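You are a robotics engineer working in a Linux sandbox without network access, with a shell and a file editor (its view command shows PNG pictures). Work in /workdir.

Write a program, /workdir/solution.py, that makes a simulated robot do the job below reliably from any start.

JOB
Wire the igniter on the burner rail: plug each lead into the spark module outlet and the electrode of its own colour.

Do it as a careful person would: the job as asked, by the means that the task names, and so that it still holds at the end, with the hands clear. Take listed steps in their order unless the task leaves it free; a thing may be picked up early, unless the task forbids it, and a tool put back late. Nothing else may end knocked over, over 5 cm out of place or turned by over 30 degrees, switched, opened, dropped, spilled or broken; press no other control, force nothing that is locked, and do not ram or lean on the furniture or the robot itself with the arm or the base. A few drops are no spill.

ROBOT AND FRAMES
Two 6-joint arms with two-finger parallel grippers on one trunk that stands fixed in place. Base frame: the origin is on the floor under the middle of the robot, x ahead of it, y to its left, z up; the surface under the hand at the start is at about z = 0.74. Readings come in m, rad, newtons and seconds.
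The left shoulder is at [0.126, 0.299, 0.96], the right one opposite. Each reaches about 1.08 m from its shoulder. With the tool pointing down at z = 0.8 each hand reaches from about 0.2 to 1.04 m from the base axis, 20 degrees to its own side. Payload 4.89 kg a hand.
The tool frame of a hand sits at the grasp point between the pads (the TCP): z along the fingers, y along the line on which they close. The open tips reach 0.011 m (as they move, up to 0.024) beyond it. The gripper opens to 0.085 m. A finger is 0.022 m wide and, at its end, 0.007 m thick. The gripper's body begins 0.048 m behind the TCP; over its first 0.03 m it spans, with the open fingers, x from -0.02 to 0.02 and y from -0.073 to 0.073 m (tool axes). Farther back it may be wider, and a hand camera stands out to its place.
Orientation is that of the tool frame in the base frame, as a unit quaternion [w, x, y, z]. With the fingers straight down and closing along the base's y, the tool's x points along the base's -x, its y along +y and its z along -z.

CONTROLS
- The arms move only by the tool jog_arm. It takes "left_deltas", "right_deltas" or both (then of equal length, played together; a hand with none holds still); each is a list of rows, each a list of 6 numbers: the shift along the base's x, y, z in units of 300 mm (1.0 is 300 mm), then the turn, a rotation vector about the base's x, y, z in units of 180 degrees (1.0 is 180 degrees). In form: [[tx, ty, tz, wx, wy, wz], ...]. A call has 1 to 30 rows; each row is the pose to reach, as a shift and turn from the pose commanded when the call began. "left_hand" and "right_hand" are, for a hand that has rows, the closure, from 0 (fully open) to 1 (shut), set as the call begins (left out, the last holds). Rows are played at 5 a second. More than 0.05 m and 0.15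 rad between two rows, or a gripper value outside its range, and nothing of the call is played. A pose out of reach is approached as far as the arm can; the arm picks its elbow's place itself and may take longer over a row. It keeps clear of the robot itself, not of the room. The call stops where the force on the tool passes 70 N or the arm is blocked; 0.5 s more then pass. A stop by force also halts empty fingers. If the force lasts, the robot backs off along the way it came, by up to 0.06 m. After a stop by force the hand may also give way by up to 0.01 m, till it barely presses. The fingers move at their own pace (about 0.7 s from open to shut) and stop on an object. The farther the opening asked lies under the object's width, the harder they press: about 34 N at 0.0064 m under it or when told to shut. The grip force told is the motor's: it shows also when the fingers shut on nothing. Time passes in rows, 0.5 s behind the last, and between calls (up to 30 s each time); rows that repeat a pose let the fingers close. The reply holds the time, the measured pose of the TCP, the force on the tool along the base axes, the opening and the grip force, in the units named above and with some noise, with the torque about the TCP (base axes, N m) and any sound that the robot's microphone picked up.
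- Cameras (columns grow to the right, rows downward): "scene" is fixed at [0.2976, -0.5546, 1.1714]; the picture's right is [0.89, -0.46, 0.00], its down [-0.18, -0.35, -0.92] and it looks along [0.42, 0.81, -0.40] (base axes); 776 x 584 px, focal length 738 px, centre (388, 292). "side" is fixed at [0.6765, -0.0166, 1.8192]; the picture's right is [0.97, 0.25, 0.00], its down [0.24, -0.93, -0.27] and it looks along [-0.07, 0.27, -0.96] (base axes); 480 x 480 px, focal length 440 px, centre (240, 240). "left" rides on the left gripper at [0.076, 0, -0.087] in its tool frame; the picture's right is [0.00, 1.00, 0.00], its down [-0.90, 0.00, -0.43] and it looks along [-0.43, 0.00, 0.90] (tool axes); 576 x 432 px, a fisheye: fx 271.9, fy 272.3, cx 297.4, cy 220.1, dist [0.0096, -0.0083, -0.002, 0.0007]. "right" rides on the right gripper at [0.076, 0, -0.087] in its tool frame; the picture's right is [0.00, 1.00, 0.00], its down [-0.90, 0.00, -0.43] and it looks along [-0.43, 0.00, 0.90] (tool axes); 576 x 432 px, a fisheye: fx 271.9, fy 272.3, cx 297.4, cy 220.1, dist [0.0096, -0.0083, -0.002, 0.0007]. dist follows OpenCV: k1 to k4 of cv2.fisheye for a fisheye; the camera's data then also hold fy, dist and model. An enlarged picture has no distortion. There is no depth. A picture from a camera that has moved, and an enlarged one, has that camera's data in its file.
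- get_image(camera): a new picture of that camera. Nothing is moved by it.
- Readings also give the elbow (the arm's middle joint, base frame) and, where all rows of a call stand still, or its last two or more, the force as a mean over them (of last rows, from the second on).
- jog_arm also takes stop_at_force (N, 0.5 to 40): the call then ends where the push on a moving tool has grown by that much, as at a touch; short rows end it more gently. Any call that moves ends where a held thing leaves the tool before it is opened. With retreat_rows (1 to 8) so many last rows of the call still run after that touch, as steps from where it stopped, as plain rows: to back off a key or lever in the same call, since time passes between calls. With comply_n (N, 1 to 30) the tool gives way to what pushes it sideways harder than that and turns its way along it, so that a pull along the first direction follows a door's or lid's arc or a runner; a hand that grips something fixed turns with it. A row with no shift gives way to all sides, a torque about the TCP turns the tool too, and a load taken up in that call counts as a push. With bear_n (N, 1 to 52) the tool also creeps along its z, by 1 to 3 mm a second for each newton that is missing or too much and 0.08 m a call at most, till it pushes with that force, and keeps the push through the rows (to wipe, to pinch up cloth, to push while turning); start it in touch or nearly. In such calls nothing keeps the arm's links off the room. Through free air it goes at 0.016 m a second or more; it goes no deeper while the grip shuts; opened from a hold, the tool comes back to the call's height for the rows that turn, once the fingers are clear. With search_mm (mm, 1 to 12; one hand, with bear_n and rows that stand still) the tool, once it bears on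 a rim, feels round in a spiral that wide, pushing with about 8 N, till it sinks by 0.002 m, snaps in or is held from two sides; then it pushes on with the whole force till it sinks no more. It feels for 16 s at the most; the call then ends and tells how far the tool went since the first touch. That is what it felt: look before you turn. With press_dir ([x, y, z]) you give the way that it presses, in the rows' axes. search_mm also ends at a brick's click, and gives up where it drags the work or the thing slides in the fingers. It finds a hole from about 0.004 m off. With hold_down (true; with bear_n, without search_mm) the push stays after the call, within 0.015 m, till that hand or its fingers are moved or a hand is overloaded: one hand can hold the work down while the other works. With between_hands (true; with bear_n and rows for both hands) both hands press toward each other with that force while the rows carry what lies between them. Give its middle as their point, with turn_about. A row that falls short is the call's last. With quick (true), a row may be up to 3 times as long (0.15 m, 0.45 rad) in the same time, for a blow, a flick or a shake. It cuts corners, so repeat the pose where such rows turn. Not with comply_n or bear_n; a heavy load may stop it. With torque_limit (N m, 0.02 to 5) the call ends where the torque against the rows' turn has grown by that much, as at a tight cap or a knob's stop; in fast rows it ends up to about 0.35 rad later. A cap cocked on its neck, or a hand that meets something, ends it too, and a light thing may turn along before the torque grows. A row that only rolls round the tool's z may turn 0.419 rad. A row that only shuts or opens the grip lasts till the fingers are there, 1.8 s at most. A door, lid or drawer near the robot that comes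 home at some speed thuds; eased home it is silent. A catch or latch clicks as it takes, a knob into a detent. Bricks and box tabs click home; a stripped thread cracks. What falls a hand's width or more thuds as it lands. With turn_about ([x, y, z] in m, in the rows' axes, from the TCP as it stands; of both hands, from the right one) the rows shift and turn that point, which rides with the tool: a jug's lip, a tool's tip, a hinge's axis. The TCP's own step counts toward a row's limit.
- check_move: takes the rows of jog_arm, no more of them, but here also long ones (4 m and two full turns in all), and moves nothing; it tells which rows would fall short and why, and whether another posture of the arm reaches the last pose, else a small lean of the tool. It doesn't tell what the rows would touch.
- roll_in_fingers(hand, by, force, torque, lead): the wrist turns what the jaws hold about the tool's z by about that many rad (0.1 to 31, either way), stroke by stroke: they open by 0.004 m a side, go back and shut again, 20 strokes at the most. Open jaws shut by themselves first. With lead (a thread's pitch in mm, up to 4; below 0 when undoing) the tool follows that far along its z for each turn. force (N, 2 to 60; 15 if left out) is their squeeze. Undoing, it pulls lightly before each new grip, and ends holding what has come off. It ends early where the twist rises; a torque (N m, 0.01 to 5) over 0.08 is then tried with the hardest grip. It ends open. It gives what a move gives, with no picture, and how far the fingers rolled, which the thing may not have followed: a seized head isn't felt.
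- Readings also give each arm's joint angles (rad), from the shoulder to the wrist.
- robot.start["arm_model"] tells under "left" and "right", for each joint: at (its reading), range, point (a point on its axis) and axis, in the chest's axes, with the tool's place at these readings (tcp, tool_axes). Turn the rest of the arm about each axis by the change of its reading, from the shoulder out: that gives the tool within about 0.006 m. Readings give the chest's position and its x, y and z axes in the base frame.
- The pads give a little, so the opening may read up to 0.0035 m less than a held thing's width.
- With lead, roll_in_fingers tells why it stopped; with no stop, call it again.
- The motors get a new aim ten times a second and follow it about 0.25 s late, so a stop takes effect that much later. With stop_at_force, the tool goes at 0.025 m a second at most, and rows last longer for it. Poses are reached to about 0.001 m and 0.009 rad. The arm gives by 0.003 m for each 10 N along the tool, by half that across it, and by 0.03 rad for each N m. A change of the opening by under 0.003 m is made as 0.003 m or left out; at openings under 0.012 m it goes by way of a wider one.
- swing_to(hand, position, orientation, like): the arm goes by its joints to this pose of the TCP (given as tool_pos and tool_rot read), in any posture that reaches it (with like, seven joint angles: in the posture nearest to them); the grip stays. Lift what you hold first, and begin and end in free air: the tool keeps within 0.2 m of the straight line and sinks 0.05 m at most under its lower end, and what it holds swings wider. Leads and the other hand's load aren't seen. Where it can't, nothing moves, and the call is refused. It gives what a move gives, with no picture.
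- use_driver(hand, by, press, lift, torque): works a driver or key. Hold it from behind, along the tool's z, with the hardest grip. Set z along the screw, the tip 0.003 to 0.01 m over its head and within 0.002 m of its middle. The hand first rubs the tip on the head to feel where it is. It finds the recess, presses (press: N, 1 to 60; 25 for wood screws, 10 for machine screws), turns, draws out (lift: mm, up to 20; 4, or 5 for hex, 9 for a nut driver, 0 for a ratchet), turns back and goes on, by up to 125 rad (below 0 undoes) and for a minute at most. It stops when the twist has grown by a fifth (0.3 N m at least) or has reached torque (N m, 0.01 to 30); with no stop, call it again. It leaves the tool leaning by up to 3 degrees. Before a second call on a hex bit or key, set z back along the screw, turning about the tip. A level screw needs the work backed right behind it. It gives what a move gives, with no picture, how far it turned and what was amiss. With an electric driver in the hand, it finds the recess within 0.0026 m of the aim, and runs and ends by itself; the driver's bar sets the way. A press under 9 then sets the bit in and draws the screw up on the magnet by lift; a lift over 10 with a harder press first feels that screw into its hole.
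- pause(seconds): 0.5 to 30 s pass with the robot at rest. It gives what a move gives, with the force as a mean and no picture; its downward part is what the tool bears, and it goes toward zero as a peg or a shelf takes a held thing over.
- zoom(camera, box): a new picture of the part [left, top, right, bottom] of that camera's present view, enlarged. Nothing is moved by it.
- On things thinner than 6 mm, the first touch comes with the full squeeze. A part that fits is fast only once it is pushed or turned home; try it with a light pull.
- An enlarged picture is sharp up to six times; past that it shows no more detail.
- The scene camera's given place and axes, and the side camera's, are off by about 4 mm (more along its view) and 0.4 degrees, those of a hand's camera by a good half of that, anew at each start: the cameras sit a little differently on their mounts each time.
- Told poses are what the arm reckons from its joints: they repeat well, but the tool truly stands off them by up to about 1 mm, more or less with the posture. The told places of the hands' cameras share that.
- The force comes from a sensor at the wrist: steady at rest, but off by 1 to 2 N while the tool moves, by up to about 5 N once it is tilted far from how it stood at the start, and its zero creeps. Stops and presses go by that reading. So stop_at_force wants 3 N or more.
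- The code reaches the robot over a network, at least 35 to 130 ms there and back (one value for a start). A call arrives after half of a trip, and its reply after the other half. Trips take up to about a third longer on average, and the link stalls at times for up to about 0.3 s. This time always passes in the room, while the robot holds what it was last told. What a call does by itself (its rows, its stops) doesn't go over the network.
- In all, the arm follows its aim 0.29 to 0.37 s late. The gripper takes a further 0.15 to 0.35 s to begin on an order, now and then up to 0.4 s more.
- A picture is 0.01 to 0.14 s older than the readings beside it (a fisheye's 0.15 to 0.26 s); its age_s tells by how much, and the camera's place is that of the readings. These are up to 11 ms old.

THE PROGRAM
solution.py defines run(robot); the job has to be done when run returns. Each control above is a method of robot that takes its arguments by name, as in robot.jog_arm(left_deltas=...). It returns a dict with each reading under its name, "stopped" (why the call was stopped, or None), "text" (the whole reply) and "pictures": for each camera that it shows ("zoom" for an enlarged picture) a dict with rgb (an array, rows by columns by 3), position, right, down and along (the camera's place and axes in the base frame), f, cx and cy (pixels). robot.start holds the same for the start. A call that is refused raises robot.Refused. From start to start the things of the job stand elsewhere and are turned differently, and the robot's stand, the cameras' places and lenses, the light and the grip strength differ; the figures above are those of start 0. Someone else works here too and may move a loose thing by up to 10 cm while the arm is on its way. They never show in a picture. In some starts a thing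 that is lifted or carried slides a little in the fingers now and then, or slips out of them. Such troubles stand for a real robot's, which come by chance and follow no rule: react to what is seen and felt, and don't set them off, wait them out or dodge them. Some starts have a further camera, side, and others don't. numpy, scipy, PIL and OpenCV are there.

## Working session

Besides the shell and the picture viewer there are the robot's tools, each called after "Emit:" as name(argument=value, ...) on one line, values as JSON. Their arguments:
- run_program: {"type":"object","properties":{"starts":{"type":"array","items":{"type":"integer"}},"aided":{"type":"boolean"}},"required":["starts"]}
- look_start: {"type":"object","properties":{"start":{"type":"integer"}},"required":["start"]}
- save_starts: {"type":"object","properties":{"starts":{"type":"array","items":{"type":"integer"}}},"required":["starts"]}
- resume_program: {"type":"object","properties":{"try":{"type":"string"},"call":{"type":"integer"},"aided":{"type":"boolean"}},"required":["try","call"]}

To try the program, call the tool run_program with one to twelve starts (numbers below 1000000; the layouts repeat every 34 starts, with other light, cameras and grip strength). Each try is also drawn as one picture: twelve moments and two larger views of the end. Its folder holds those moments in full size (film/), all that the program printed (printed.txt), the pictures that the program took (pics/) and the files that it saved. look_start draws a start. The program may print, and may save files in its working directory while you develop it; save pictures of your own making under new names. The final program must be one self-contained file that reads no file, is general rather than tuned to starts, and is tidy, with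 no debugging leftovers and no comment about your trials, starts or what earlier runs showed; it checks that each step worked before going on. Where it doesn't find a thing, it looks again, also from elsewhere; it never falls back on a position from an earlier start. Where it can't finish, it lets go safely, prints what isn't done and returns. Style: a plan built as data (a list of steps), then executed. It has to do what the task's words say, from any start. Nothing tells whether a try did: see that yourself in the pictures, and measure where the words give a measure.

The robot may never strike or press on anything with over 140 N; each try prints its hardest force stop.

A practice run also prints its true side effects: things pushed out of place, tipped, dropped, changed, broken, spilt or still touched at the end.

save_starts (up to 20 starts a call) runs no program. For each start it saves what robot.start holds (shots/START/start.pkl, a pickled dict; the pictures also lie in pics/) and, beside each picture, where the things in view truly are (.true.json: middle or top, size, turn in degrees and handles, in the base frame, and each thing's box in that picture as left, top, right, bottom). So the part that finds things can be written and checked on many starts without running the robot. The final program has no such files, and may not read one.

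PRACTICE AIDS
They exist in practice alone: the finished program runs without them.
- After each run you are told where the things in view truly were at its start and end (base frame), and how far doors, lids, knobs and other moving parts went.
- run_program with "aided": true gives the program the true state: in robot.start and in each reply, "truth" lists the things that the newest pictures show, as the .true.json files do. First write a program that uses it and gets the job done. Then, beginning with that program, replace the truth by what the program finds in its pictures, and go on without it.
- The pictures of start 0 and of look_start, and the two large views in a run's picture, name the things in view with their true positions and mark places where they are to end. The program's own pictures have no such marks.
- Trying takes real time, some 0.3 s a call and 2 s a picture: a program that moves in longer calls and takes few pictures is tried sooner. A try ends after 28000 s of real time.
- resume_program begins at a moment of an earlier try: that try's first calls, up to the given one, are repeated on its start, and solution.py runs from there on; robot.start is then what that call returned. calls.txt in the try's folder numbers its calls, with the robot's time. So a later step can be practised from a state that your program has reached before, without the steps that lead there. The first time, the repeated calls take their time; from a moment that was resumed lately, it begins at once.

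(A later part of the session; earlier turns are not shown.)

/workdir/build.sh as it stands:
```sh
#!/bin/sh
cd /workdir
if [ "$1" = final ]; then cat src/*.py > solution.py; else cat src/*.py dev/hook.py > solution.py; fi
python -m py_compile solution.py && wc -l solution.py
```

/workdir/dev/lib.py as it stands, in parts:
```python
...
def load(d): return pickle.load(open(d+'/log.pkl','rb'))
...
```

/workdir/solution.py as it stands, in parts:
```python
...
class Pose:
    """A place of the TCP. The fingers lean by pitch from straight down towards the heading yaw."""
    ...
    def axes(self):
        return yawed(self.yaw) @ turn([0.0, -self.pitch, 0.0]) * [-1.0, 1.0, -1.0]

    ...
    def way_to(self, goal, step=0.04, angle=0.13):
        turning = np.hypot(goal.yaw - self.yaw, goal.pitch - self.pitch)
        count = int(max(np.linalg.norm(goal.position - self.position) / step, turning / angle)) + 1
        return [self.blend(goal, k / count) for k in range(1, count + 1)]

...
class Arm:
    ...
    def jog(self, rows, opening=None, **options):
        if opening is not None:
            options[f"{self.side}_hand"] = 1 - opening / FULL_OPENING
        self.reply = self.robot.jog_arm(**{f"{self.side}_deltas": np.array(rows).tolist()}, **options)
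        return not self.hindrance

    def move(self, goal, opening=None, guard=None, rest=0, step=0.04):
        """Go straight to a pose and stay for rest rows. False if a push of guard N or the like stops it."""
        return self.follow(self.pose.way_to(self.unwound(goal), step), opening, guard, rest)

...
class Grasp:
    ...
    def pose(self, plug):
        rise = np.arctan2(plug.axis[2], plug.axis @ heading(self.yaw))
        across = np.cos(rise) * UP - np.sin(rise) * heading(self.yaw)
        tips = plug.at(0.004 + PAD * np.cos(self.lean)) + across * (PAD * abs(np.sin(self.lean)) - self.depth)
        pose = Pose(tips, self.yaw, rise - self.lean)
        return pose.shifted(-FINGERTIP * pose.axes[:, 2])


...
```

Emit:
run_program(starts=[2141,2175,2157,2076,2110,2101,2135,2136,2146,2180,2155,2160], aided=false)

```text
start 2141: the program ran to its end; ended at 799 s after 417 calls; force stops 0; side effects: none; picture: runs/059_start2141/film.png
truly, at the start (base frame, m): yellow igniter lead middle [0.736, 0.795, 0.746]; yellow plug middle [0.628, 0.782, 0.75], turned -70.0 degrees; yellow plug middle [0.644, 0.737, 0.75], turned -70.0 degrees; blue igniter lead middle [0.774, 0.686, 0.746]; blue plug middle [0.666, 0.673, 0.75], turned -70.0 degrees; blue plug middle [0.682, 0.627, 0.75], turned -70.0 degrees; red igniter lead middle [0.707, 0.118, 0.746]; red plug middle [0.597, 0.116, 0.75], turned -76.0 degrees; red plug middle [0.609, 0.07, 0.75], turned -76.0 degrees; green igniter lead middle [0.734, 0.006, 0.746]; green plug middle [0.625, 0.003, 0.75], turned -76.0 degrees; green plug middle [0.637, -0.043, 0.75], turned -76.0 degrees; burner rail middle [0.693, 0.383, 0.766], turned -88.0 degrees; first lead tray middle [0.725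, 0.729, 0.747], turned -70.0 degrees
truly, at the end (base frame, m): yellow igniter lead middle [0.714, 0.348, 0.814]; yellow plug middle [0.699, 0.421, 0.803], turned -134.0 degrees; yellow plug middle [0.63, 0.33, 0.803], turned -93.0 degrees; blue igniter lead middle [0.709, 0.309, 0.808]; blue plug middle [0.704, 0.269, 0.803], turned -83.0 degrees; blue plug middle [0.629, 0.365, 0.803], turned -90.0 degrees; red igniter lead middle [0.706, 0.453, 0.815]; red plug middle [0.628, 0.398, 0.803], turned -82.0 degrees; red plug middle [0.697, 0.497, 0.803], turned -104.0 degrees; green igniter lead middle [0.718, 0.404, 0.822]; green plug middle [0.627, 0.432, 0.803], turned -88.0 degrees; green plug middle [0.702, 0.345, 0.803], turned -150.0 degrees; burner rail middle [0.693, 0.383, 0.766], turned -88.0 degrees
All four leads are plugged in at both ends.

start 2175: the program ran to its end; ended at 815 s after 431 calls; force stops 0; side effects: none; picture: runs/059_start2175/film.png
truly, at the start (base frame, m): yellow igniter lead middle [0.736, 0.795, 0.746]; yellow plug middle [0.628, 0.782, 0.75], turned -70.0 degrees; yellow plug middle [0.644, 0.737, 0.75], turned -70.0 degrees; blue igniter lead middle [0.774, 0.686, 0.746]; blue plug middle [0.666, 0.673, 0.75], turned -70.0 degrees; blue plug middle [0.682, 0.627, 0.75], turned -70.0 degrees; red igniter lead middle [0.707, 0.118, 0.746]; red plug middle [0.597, 0.116, 0.75], turned -76.0 degrees; red plug middle [0.609, 0.07, 0.75], turned -76.0 degrees; green igniter lead middle [0.734, 0.006, 0.746]; green plug middle [0.625, 0.003, 0.75], turned -76.0 degrees; green plug middle [0.637, -0.043, 0.75], turned -76.0 degrees; burner rail middle [0.693, 0.383, 0.766], turned -88.0 degrees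; first lead tray middle [0.725, 0.729, 0.747], turned -70.0 degrees; second lead tray middle [0.689, 0.054, 0.747], turned -76.0 degrees
truly, at the end (base frame, m): yellow igniter lead middle [0.718, 0.348, 0.813]; yellow plug middle [0.699, 0.421, 0.803], turned -99.0 degrees; yellow plug middle [0.63, 0.33, 0.803], turned -85.0 degrees; blue igniter lead middle [0.707, 0.307, 0.81]; blue plug middle [0.704, 0.269, 0.803], turned -96.0 degrees; blue plug middle [0.629, 0.364, 0.803], turned -85.0 degrees; red igniter lead middle [0.704, 0.452, 0.814]; red plug middle [0.628, 0.398, 0.803], turned -83.0 degrees; red plug middle [0.697, 0.497, 0.803], turned -121.0 degrees; green igniter lead middle [0.702, 0.434, 0.837]; green plug middle [0.627, 0.432, 0.803], turned -97.0 degrees; green plug middle [0.702, 0.345, 0.803], turned -152.0 degrees; burner rail middle [0.693, 0.383, 0.766], turned -88.0 degrees
All four leads are plugged in at both ends.

start 2157: the program ran to its end; ended at 642 s after 362 calls; force stops 0; side effects: none; picture: runs/059_start2157/film.png
truly, at the start (base frame, m): yellow igniter lead middle [0.833, 0.785, 0.746]; yellow plug middle [0.735, 0.834, 0.75], turned -104.0 degrees; yellow plug middle [0.723, 0.788, 0.75], turned -104.0 degrees; blue igniter lead middle [0.804, 0.673, 0.746]; blue plug middle [0.707, 0.722, 0.75], turned -104.0 degrees; blue plug middle [0.695, 0.675, 0.75], turned -104.0 degrees; red igniter lead middle [0.826, 0.114, 0.746]; red plug middle [0.717, 0.121, 0.75], turned -81.0 degrees; red plug middle [0.725, 0.074, 0.75], turned -81.0 degrees; green igniter lead middle [0.844, 0.0, 0.746]; green plug middle [0.735, 0.007, 0.75], turned -81.0 degrees; green plug middle [0.743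, -0.041, 0.75], turned -81.0 degrees; burner rail middle [0.679, 0.386, 0.766], turned -95.0 degrees; second lead tray middle [0.803, 0.052, 0.747], turned -81.0 degrees
truly, at the end (base frame, m): yellow igniter lead middle [0.706, 0.362, 0.819]; yellow plug middle [0.689, 0.423, 0.803], turned -79.0 degrees; yellow plug middle [0.61, 0.34, 0.803], turned -101.0 degrees; blue igniter lead middle [0.684, 0.293, 0.82]; blue plug middle [0.677, 0.272, 0.803], turned -107.0 degrees; blue plug middle [0.613, 0.374, 0.803], turned -94.0 degrees; red igniter lead middle [0.703, 0.428, 0.836]; red plug middle [0.616, 0.408, 0.803], turned -90.0 degrees; red plug middle [0.695, 0.499, 0.803], turned -160.0 degrees; green igniter lead middle [0.702, 0.411, 0.868]; green plug middle [0.619, 0.442, 0.803], turned -97.0 degrees; green plug middle [0.683, 0.347, 0.803], turned -179.0 degrees; burner rail middle [0.679, 0.386, 0.766], turned -95.0 degrees
All four leads are plugged in at both ends.

start 2076: the program ran to its end; ended at 673 s after 377 calls; force stops 0; side effects: none; picture: runs/059_start2076/film.png
truly, at the start (base frame, m): yellow igniter lead middle [0.8, 0.795, 0.746]; yellow plug middle [0.692, 0.777, 0.75], turned -68.0 degrees; yellow plug middle [0.71, 0.732, 0.75], turned -68.0 degrees; blue igniter lead middle [0.843, 0.687, 0.746]; blue plug middle [0.736, 0.669, 0.75], turned -68.0 degrees; blue plug middle [0.754, 0.625, 0.75], turned -68.0 degrees; red igniter lead middle [0.771, 0.104, 0.746]; red plug middle [0.663, 0.115, 0.75], turned -84.0 degrees; red plug middle [0.668, 0.068, 0.75], turned -84.0 degrees; green igniter lead middle [0.784, -0.012, 0.746]; green plug middle [0.676, 0.0, 0.75], turned -84.0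 degrees; green plug middle [0.681, -0.048, 0.75], turned -84.0 degrees; second lead tray middle [0.745, 0.042, 0.747], turned -84.0 degrees; burner rail middle [0.687, 0.377, 0.766], turned -91.0 degrees
truly, at the end (base frame, m): yellow igniter lead middle [0.716, 0.345, 0.84]; yellow plug middle [0.695, 0.415, 0.803], turned -106.0 degrees; yellow plug middle [0.621, 0.327, 0.803], turned -91.0 degrees; blue igniter lead middle [0.703, 0.325, 0.817]; blue plug middle [0.692, 0.263, 0.803], turned -76.0 degrees; blue plug middle [0.621, 0.361, 0.803], turned -83.0 degrees; red igniter lead middle [0.706, 0.423, 0.846]; red plug middle [0.622, 0.396, 0.803], turned -85.0 degrees; red plug middle [0.696, 0.491, 0.803], turned -104.0 degrees; green igniter lead middle [0.71, 0.404, 0.869]; green plug middle [0.623, 0.429, 0.803], turned -95.0 degrees; green plug middle [0.694, 0.339, 0.803], turned -116.0 degrees; burner rail middle [0.687, 0.377, 0.766], turned -91.0 degrees
All four leads are plugged in at both ends.

start 2110: the program ran to its end; ended at 789 s after 423 calls; force stops 0; side effects: none; picture: runs/059_start2110/film.png
truly, at the start (base frame, m): yellow igniter lead middle [0.8, 0.795, 0.746]; yellow plug middle [0.692, 0.777, 0.75], turned -68.0 degrees; yellow plug middle [0.71, 0.732, 0.75], turned -68.0 degrees; blue igniter lead middle [0.843, 0.687, 0.746]; blue plug middle [0.736, 0.669, 0.75], turned -68.0 degrees; blue plug middle [0.754, 0.625, 0.75], turned -68.0 degrees; red igniter lead middle [0.771, 0.104, 0.746]; red plug middle [0.663, 0.115, 0.75], turned -84.0 degrees; red plug middle [0.668, 0.068, 0.75], turned -84.0 degrees; green igniter lead middle [0.784, -0.012, 0.746]; green plug middle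 [0.676, 0.0, 0.75], turned -84.0 degrees; green plug middle [0.681, -0.048, 0.75], turned -84.0 degrees; burner rail middle [0.687, 0.377, 0.766], turned -91.0 degrees; second lead tray middle [0.745, 0.042, 0.747], turned -84.0 degrees
truly, at the end (base frame, m): yellow igniter lead middle [0.715, 0.34, 0.836]; yellow plug middle [0.695, 0.415, 0.803], turned -131.0 degrees; yellow plug middle [0.621, 0.327, 0.803], turned -91.0 degrees; blue igniter lead middle [0.7, 0.336, 0.816]; blue plug middle [0.692, 0.263, 0.803], turned -64.0 degrees; blue plug middle [0.621, 0.362, 0.803], turned -92.0 degrees; red igniter lead middle [0.706, 0.416, 0.842]; red plug middle [0.622, 0.396, 0.803], turned -96.0 degrees; red plug middle [0.696, 0.491, 0.803], turned -93.0 degrees; green igniter lead middle [0.71, 0.405, 0.869]; green plug middle [0.623, 0.429, 0.803], turned -96.0 degrees; green plug middle [0.694, 0.339, 0.803], turned -115.0 degrees; burner rail middle [0.687, 0.377, 0.766], turned -91.0 degrees
All four leads are plugged in at both ends.

start 2101: the program ran to its end; ended at 685 s after 369 calls; force stops 0; side effects: none; picture: runs/059_start2101/film.png
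truly, at the start (base frame, m): yellow igniter lead middle [0.744, 0.795, 0.746]; yellow plug middle [0.638, 0.821, 0.75], turned -92.0 degrees; yellow plug middle [0.636, 0.774, 0.75], turned -92.0 degrees; blue igniter lead middle [0.74, 0.679, 0.746]; blue plug middle [0.635, 0.706, 0.75], turned -92.0 degrees; blue plug middle [0.633, 0.658, 0.75], turned -92.0 degrees; red igniter lead middle [0.821, 0.12, 0.746]; red plug middle [0.712, 0.107, 0.75], turned -71.0 degrees; red plug middle [0.728, 0.062, 0.75], turned -71.0 degrees; green igniter lead middle [0.859, 0.01, 0.746]; green plug middle [0.751, -0.003, 0.75], turned -71.0 degrees; green plug middle [0.767, -0.048, 0.75], turned -71.0 degrees; second lead tray middle [0.809, 0.054, 0.747], turned -71.0 degrees; burner rail middle [0.707, 0.405, 0.766], turned -92.0 degrees
truly, at the end (base frame, m): yellow igniter lead middle [0.736, 0.372, 0.828]; yellow plug middle [0.715, 0.443, 0.803], turned -120.0 degrees; yellow plug middle [0.64, 0.356, 0.803], turned -90.0 degrees; blue igniter lead middle [0.719, 0.351, 0.814]; blue plug middle [0.711, 0.291, 0.803], turned -136.0 degrees; blue plug middle [0.641, 0.39, 0.803], turned -88.0 degrees; red igniter lead middle [0.727, 0.446, 0.836]; red plug middle [0.642, 0.424, 0.803], turned -84.0 degrees; red plug middle [0.717, 0.519, 0.803], turned -104.0 degrees; green igniter lead middle [0.734, 0.434, 0.862]; green plug middle [0.643, 0.458, 0.803], turned -89.0 degrees; green plug middle [0.713, 0.367, 0.803], turned -111.0 degrees; burner rail middle [0.707, 0.405, 0.766], turned -92.0 degrees
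All four leads are plugged in at both ends.

start 2135: the program ran to its end; ended at 729 s after 395 calls; force stops 0; side effects: none; picture: runs/059_start2135/film.png
truly, at the start (base frame, m): yellow igniter lead middle [0.744, 0.795, 0.746]; yellow plug middle [0.638, 0.821, 0.75], turned -92.0 degrees; yellow plug middle [0.636, 0.774, 0.75], turned -92.0 degrees; blue igniter lead middle [0.74, 0.679, 0.746]; blue plug middle [0.635, 0.706, 0.75], turned -92.0 degrees; blue plug middle [0.633, 0.658, 0.75], turned -92.0 degrees; red igniter lead middle [0.821, 0.12, 0.746]; red plug middle [0.712, 0.107, 0.75], turned -71.0 degrees; red plug middle [0.728, 0.062, 0.75], turned -71.0 degrees; green igniter lead middle [0.859, 0.01, 0.746]; green plug middle [0.751, -0.003, 0.75], turned -71.0 degrees; green plug middle [0.767, -0.048, 0.75], turned -71.0 degrees; second lead tray middle [0.809, 0.054, 0.747], turned -71.0 degrees
truly, at the end (base frame, m): yellow igniter lead middle [0.736, 0.372, 0.828]; yellow plug middle [0.715, 0.443, 0.803], turned -123.0 degrees; yellow plug middle [0.64, 0.356, 0.803], turned -95.0 degrees; blue igniter lead middle [0.721, 0.35, 0.815]; blue plug middle [0.711, 0.291, 0.803], turned -141.0 degrees; blue plug middle [0.641, 0.39, 0.803], turned -90.0 degrees; red igniter lead middle [0.727, 0.446, 0.835]; red plug middle [0.642, 0.424, 0.803], turned -90.0 degrees; red plug middle [0.717, 0.519, 0.803], turned -100.0 degrees; green igniter lead middle [0.738, 0.431, 0.849]; green plug middle [0.643, 0.458, 0.803], turned -95.0 degrees; green plug middle [0.713, 0.367, 0.803], turned -125.0 degrees; burner rail middle [0.707, 0.405, 0.766], turned -92.0 degrees
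green electrode: the fingers met something above the plug
All four leads are plugged in at both ends.

start 2136: the program ran to its end; ended at 671 s after 369 calls; force stops 0; side effects: none; picture: runs/059_start2136/film.png
truly, at the start (base frame, m): yellow igniter lead middle [0.712, 0.748, 0.746]; yellow plug middle [0.603, 0.745, 0.75], turned -75.0 degrees; yellow plug middle [0.615, 0.698, 0.75], turned -75.0 degrees; blue igniter lead middle [0.741, 0.636, 0.746]; blue plug middle [0.632, 0.632, 0.75], turned -75.0 degrees; blue plug middle [0.644, 0.586, 0.75], turned -75.0 degrees; red igniter lead middle [0.806, 0.058, 0.746]; red plug middle [0.698, 0.042, 0.75], turned -69.0 degrees; red plug middle [0.715, -0.003, 0.75], turned -69.0 degrees; green igniter lead middle [0.847, -0.051, 0.746]; green plug middle [0.739, -0.066, 0.75], turned -69.0 degrees; green plug middle [0.756, -0.111, 0.75], turned -69.0 degrees; burner rail middle [0.692, 0.351, 0.766], turned -86.0 degrees; first lead tray middle [0.695, 0.684, 0.747], turned -75.0 degrees
truly, at the end (base frame, m): yellow igniter lead middle [0.723, 0.319, 0.828]; yellow plug middle [0.696, 0.39, 0.803], turned -127.0 degrees; yellow plug middle [0.631, 0.295, 0.803], turned -87.0 degrees; blue igniter lead middle [0.708, 0.284, 0.815]; blue plug middle [0.708, 0.238, 0.803], turned -140.0 degrees; blue plug middle [0.629, 0.329, 0.803], turned -80.0 degrees; red igniter lead middle [0.707, 0.389, 0.839]; red plug middle [0.626, 0.363, 0.803], turned -85.0 degrees; red plug middle [0.691, 0.465, 0.803], turned -154.0 degrees; green igniter lead middle [0.712, 0.379, 0.872]; green plug middle [0.624, 0.397, 0.803], turned -82.0 degrees; green plug middle [0.702, 0.314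, 0.803], turned -91.0 degrees; burner rail middle [0.692, 0.351, 0.766], turned -86.0 degrees
All four leads are plugged in at both ends.

start 2146: the program ran to its end; ended at 704 s after 379 calls; force stops 0; side effects: none; picture: runs/059_start2146/film.png
truly, at the start (base frame, m): yellow igniter lead middle [0.803, 0.785, 0.746]; yellow plug middle [0.704, 0.832, 0.75], turned -103.0 degrees; yellow plug middle [0.694, 0.786, 0.75], turned -103.0 degrees; blue igniter lead middle [0.776, 0.672, 0.746]; blue plug middle [0.678, 0.719, 0.75], turned -103.0 degrees; blue plug middle [0.667, 0.673, 0.75], turned -103.0 degrees; red igniter lead middle [0.766, 0.087, 0.746]; red plug middle [0.677, 0.151, 0.75], turned -113.0 degrees; red plug middle [0.659, 0.107, 0.75], turned -113.0 degrees; green igniter lead middle [0.72, -0.019, 0.746]; green plug middle [0.632, 0.045, 0.75], turned -113.0 degrees; green plug middle [0.613, 0.0, 0.75], turned -113.0 degrees; second lead tray middle [0.713, 0.047, 0.747], turned -113.0 degrees; burner rail middle [0.693, 0.404, 0.766], turned -92.0 degrees
truly, at the end (base frame, m): yellow igniter lead middle [0.717, 0.371, 0.813]; yellow plug middle [0.701, 0.442, 0.803], turned -117.0 degrees; yellow plug middle [0.626, 0.355, 0.803], turned -90.0 degrees; blue igniter lead middle [0.7, 0.326, 0.809]; blue plug middle [0.696, 0.29, 0.803], turned -109.0 degrees; blue plug middle [0.627, 0.389, 0.803], turned -85.0 degrees; red igniter lead middle [0.711, 0.444, 0.834]; red plug middle [0.629, 0.423, 0.803], turned -92.0 degrees; red plug middle [0.704, 0.517, 0.803], turned -67.0 degrees; green igniter lead middle [0.7, 0.456, 0.835]; green plug middle [0.63, 0.457, 0.803], turned -92.0 degrees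; green plug middle [0.699, 0.366, 0.803], turned 81.0 degrees; burner rail middle [0.693, 0.404, 0.766], turned -92.0 degrees
All four leads are plugged in at both ends.

start 2180: the program ran to its end; ended at 715 s after 399 calls; force stops 0; side effects: none; picture: runs/059_start2180/film.png
truly, at the start (base frame, m): yellow igniter lead middle [0.803, 0.785, 0.746]; yellow plug middle [0.704, 0.832, 0.75], turned -103.0 degrees; yellow plug middle [0.694, 0.786, 0.75], turned -103.0 degrees; blue igniter lead middle [0.776, 0.672, 0.746]; blue plug middle [0.678, 0.719, 0.75], turned -103.0 degrees; blue plug middle [0.667, 0.673, 0.75], turned -103.0 degrees; red igniter lead middle [0.766, 0.087, 0.746]; red plug middle [0.677, 0.151, 0.75], turned -113.0 degrees; red plug middle [0.659, 0.107, 0.75], turned -113.0 degrees; green igniter lead middle [0.72, -0.019, 0.746]; green plug middle [0.632, 0.045, 0.75], turned -113.0 degrees; green plug middle [0.613, 0.0, 0.75], turned -113.0 degrees; second lead tray middle [0.713, 0.047, 0.747], turned -113.0 degrees; burner rail middle [0.693, 0.404, 0.766], turned -92.0 degrees
truly, at the end (base frame, m): yellow igniter lead middle [0.714, 0.367, 0.817]; yellow plug middle [0.701, 0.441, 0.803], turned -115.0 degrees; yellow plug middle [0.626, 0.355, 0.803], turned -89.0 degrees; blue igniter lead middle [0.703, 0.325, 0.818]; blue plug middle [0.696, 0.29, 0.803], turned -101.0 degrees; blue plug middle [0.627, 0.389, 0.803], turned -103.0 degrees; red igniter lead middle [0.711, 0.447, 0.844]; red plug middle [0.629, 0.423, 0.803], turned -100.0 degrees; red plug middle [0.704, 0.517, 0.803], turned -91.0 degrees; green igniter lead middle [0.719, 0.434, 0.861]; green plug middle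 [0.63, 0.457, 0.803], turned -93.0 degrees; green plug middle [0.699, 0.365, 0.803], turned -98.0 degrees; burner rail middle [0.693, 0.404, 0.766], turned -92.0 degrees
All four leads are plugged in at both ends.

start 2155: the program ran to its end; ended at 624 s after 346 calls; force stops 0; side effects: none; picture: runs/059_start2155/film.png
truly, at the start (base frame, m): yellow igniter lead middle [0.847, 0.709, 0.746]; yellow plug middle [0.759, 0.774, 0.75], turned -114.0 degrees; yellow plug middle [0.74, 0.73, 0.75], turned -114.0 degrees; blue igniter lead middle [0.801, 0.603, 0.746]; blue plug middle [0.713, 0.667, 0.75], turned -114.0 degrees; blue plug middle [0.693, 0.623, 0.75], turned -114.0 degrees; red igniter lead middle [0.775, 0.075, 0.746]; red plug middle [0.667, 0.093, 0.75], turned -87.0 degrees; red plug middle [0.67, 0.045, 0.75], turned -87.0 degrees; green igniter lead middle [0.781, -0.041, 0.746]; green plug middle [0.674, -0.023, 0.75], turned -87.0 degrees; green plug middle [0.677, -0.071, 0.75], turned -87.0 degrees; first lead tray middle [0.794, 0.669, 0.747], turned -114.0 degrees; burner rail middle [0.696, 0.33, 0.766], turned -91.0 degrees; second lead tray middle [0.746, 0.015, 0.747], turned -87.0 degrees
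truly, at the end (base frame, m): yellow igniter lead middle [0.72, 0.3, 0.815]; yellow plug middle [0.703, 0.368, 0.803], turned -117.0 degrees; yellow plug middle [0.63, 0.28, 0.803], turned -94.0 degrees; blue igniter lead middle [0.661, 0.224, 0.804]; blue plug middle [0.701, 0.216, 0.803], turned -133.0 degrees; blue plug middle [0.63, 0.314, 0.803], turned -93.0 degrees; red igniter lead middle [0.715, 0.371, 0.835]; red plug middle [0.631, 0.348, 0.803], turned -92.0 degrees; red plug middle [0.704, 0.444, 0.803], turned -83.0 degrees; green igniter lead middle [0.722, 0.359, 0.861]; green plug middle [0.631, 0.382, 0.803], turned -90.0 degrees; green plug middle [0.702, 0.292, 0.803], turned -103.0 degrees; burner rail middle [0.696, 0.33, 0.766], turned -91.0 degrees
All four leads are plugged in at both ends.

start 2160: the program ran to its end; ended at 662 s after 372 calls; force stops 0; side effects: none; picture: runs/059_start2160/film.png
truly, at the start (base frame, m): yellow igniter lead middle [0.733, 0.758, 0.746]; yellow plug middle [0.631, 0.798, 0.75], turned -98.0 degrees; yellow plug middle [0.624, 0.75, 0.75], turned -98.0 degrees; blue igniter lead middle [0.716, 0.644, 0.746]; blue plug middle [0.615, 0.683, 0.75], turned -98.0 degrees; blue plug middle [0.608, 0.635, 0.75], turned -98.0 degrees; red igniter lead middle [0.755, 0.087, 0.746]; red plug middle [0.65, 0.117, 0.75], turned -93.0 degrees; red plug middle [0.648, 0.069, 0.75], turned -93.0 degrees; green igniter lead middle [0.748, -0.029, 0.746]; green plug middle [0.643, 0.001, 0.75], turned -93.0 degrees; green plug middle [0.641, -0.047, 0.75], turned -93.0 degrees; burner rail middle [0.69, 0.384, 0.766], turned -91.0 degrees; second lead tray middle [0.719, 0.03,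 0.747], turned -93.0 degrees
truly, at the end (base frame, m): yellow igniter lead middle [0.715, 0.351, 0.817]; yellow plug middle [0.698, 0.421, 0.803], turned -132.0 degrees; yellow plug middle [0.625, 0.333, 0.803], turned -81.0 degrees; blue igniter lead middle [0.704, 0.312, 0.81]; blue plug middle [0.696, 0.269, 0.803], turned -81.0 degrees; blue plug middle [0.625, 0.367, 0.803], turned -91.0 degrees; red igniter lead middle [0.708, 0.425, 0.836]; red plug middle [0.626, 0.401, 0.803], turned -89.0 degrees; red plug middle [0.698, 0.497, 0.803], turned -53.0 degrees; green igniter lead middle [0.717, 0.415, 0.858]; green plug middle [0.626, 0.435, 0.803], turned -95.0 degrees; green plug middle [0.697, 0.345, 0.803], turned -82.0 degrees; burner rail middle [0.69, 0.384, 0.766], turned -91.0 degrees
All four leads are plugged in at both ends.
```

```bash
cd /workdir && python - <<'E'
import sys,pickle,glob,numpy as np
sys.path.insert(0,'/workdir')
import solution as S
class R: pass
r=R(); r.start=pickle.load(open(sorted(glob.glob('/workdir/shots/*/start.pkl'))[0],'rb'))
a=S.Arm(r,'left'); rng=np.random.default_rng(0); W=[]
for k in range(3000):
    p=S.Pose(np.array([0.6,0.3,0.9]),rng.uniform(-2.3,2.3),rng.uniform(-0.9,1.2))
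    g=S.Pose(np.array([0.7,0.5,0.9]),rng.uniform(-2.3,2.3),rng.uniform(-0.9,1.2))
    way=p.way_to(g); a.pose,a.axes=p,p.axes
    rows=a.rows(way[:22])
    W.append((np.linalg.norm(np.diff(np.r_[np.zeros((1,3)),rows[:,3:]],axis=0),axis=1).max()*np.pi,p.yaw,p.pitch,g.yaw,g.pitch))
W=np.array(W); print((W[:,0]>0.15).mean(), W[np.argsort(-W[:,0])[:4]].round(3))
E
cat src/*.py > solution.py && cat >> solution.py <<'E'


def run(robot):
    arm = Arm(robot, "left")
    arm.move(Pose(np.array([0.6, 0.4, 1.1]), 1.3, -0.6))
    way = arm.pose.way_to(Pose(np.array([0.6, 0.4, 1.1]), -1.3, 0.8), angle=0.145)
    rows = arm.rows(way)
    true = [np.linalg.norm(Rotation.from_matrix(b.axes @ a.axes.T).as_rotvec()) for a, b in zip(way, way[1:])]
    print(len(rows), 'true step', max(true), 'vector step', np.pi * np.linalg.norm(np.diff(rows[:, 3:], axis=0), axis=1).max())
    try:
        print(arm.jog(rows), arm.hindrance)
    except robot.Refused as e:
        print('refused', e)
E
```

```text
0.0026666666666666666 [[ 0.152 -2.232 -0.698  0.236  1.186]
 [ 0.152 -1.274 -0.734  1.1    1.06 ]
 [ 0.152 -0.399 -0.806  2.128  1.004]
 [ 0.152  1.552  1.192 -1.379 -0.73 ]]
```

Emit:
resume_program(try="059_start2160", call=1)

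```text
start 2160: the program ran to its end; ended at 12 s after 2 calls; force stops 0; side effects: none; picture: runs/060_start2160/film.png
truly, at the start (base frame, m): yellow igniter lead middle [0.733, 0.758, 0.746]; yellow plug middle [0.631, 0.798, 0.75], turned -98.0 degrees; yellow plug middle [0.624, 0.75, 0.75], turned -98.0 degrees; blue igniter lead middle [0.716, 0.644, 0.746]; blue plug middle [0.615, 0.683, 0.75], turned -98.0 degrees; blue plug middle [0.608, 0.635, 0.75], turned -98.0 degrees; red igniter lead middle [0.755, 0.087, 0.746]; red plug middle [0.65, 0.117, 0.75], turned -93.0 degrees; red plug middle [0.648, 0.069, 0.75], turned -93.0 degrees; green igniter lead middle [0.748, -0.029, 0.746]; green plug middle [0.643, 0.001, 0.75], turned -93.0 degrees; green plug middle [0.641, -0.047, 0.75], turned -93.0 degrees; burner rail middle [0.69, 0.384, 0.766], turned -91.0 degrees; second lead tray middle [0.719, 0.03, 0.747], turned -93.0 degrees
truly, at the end (base frame, m): yellow igniter lead middle [0.733, 0.758, 0.746]; yellow plug middle [0.631, 0.798, 0.75], turned -98.0 degrees; yellow plug middle [0.624, 0.75, 0.75], turned -98.0 degrees; blue igniter lead middle [0.716, 0.644, 0.746]; blue plug middle [0.615, 0.683, 0.75], turned -98.0 degrees; blue plug middle [0.608, 0.635, 0.75], turned -98.0 degrees; red igniter lead middle [0.755, 0.087, 0.746]; red plug middle [0.65, 0.117, 0.75], turned -93.0 degrees; red plug middle [0.648, 0.069, 0.75], turned -93.0 degrees; green igniter lead middle [0.748, -0.029, 0.746]; green plug middle [0.643, 0.001, 0.75], turned -93.0 degrees; green plug middle [0.641, -0.047, 0.75], turned -93.0 degrees; burner rail middle [0.69, 0.384, 0.766], turned -91.0 degrees
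21 true step 0.140597167206418 vector step 0.16481578009472522
True None
```

```bash
cd /workdir && ./build.sh final && md5sum solution.py dev/final_059.py; python -c "
print([ (n, n%34) for n in (3400,3435,3471,3507,3542,3577,3612,3647,3682,3717,3752,3788)])"
```

```text
1383 solution.py
5b4fa1fb1e62fa4af5a027db802bc31c  solution.py
5b4fa1fb1e62fa4af5a027db802bc31c  dev/final_059.py
[(3400, 0), (3435, 1), (3471, 3), (3507, 5), (3542, 6), (3577, 7), (3612, 8), (3647, 9), (3682, 10), (3717, 11), (3752, 12), (3788, 14)]
```

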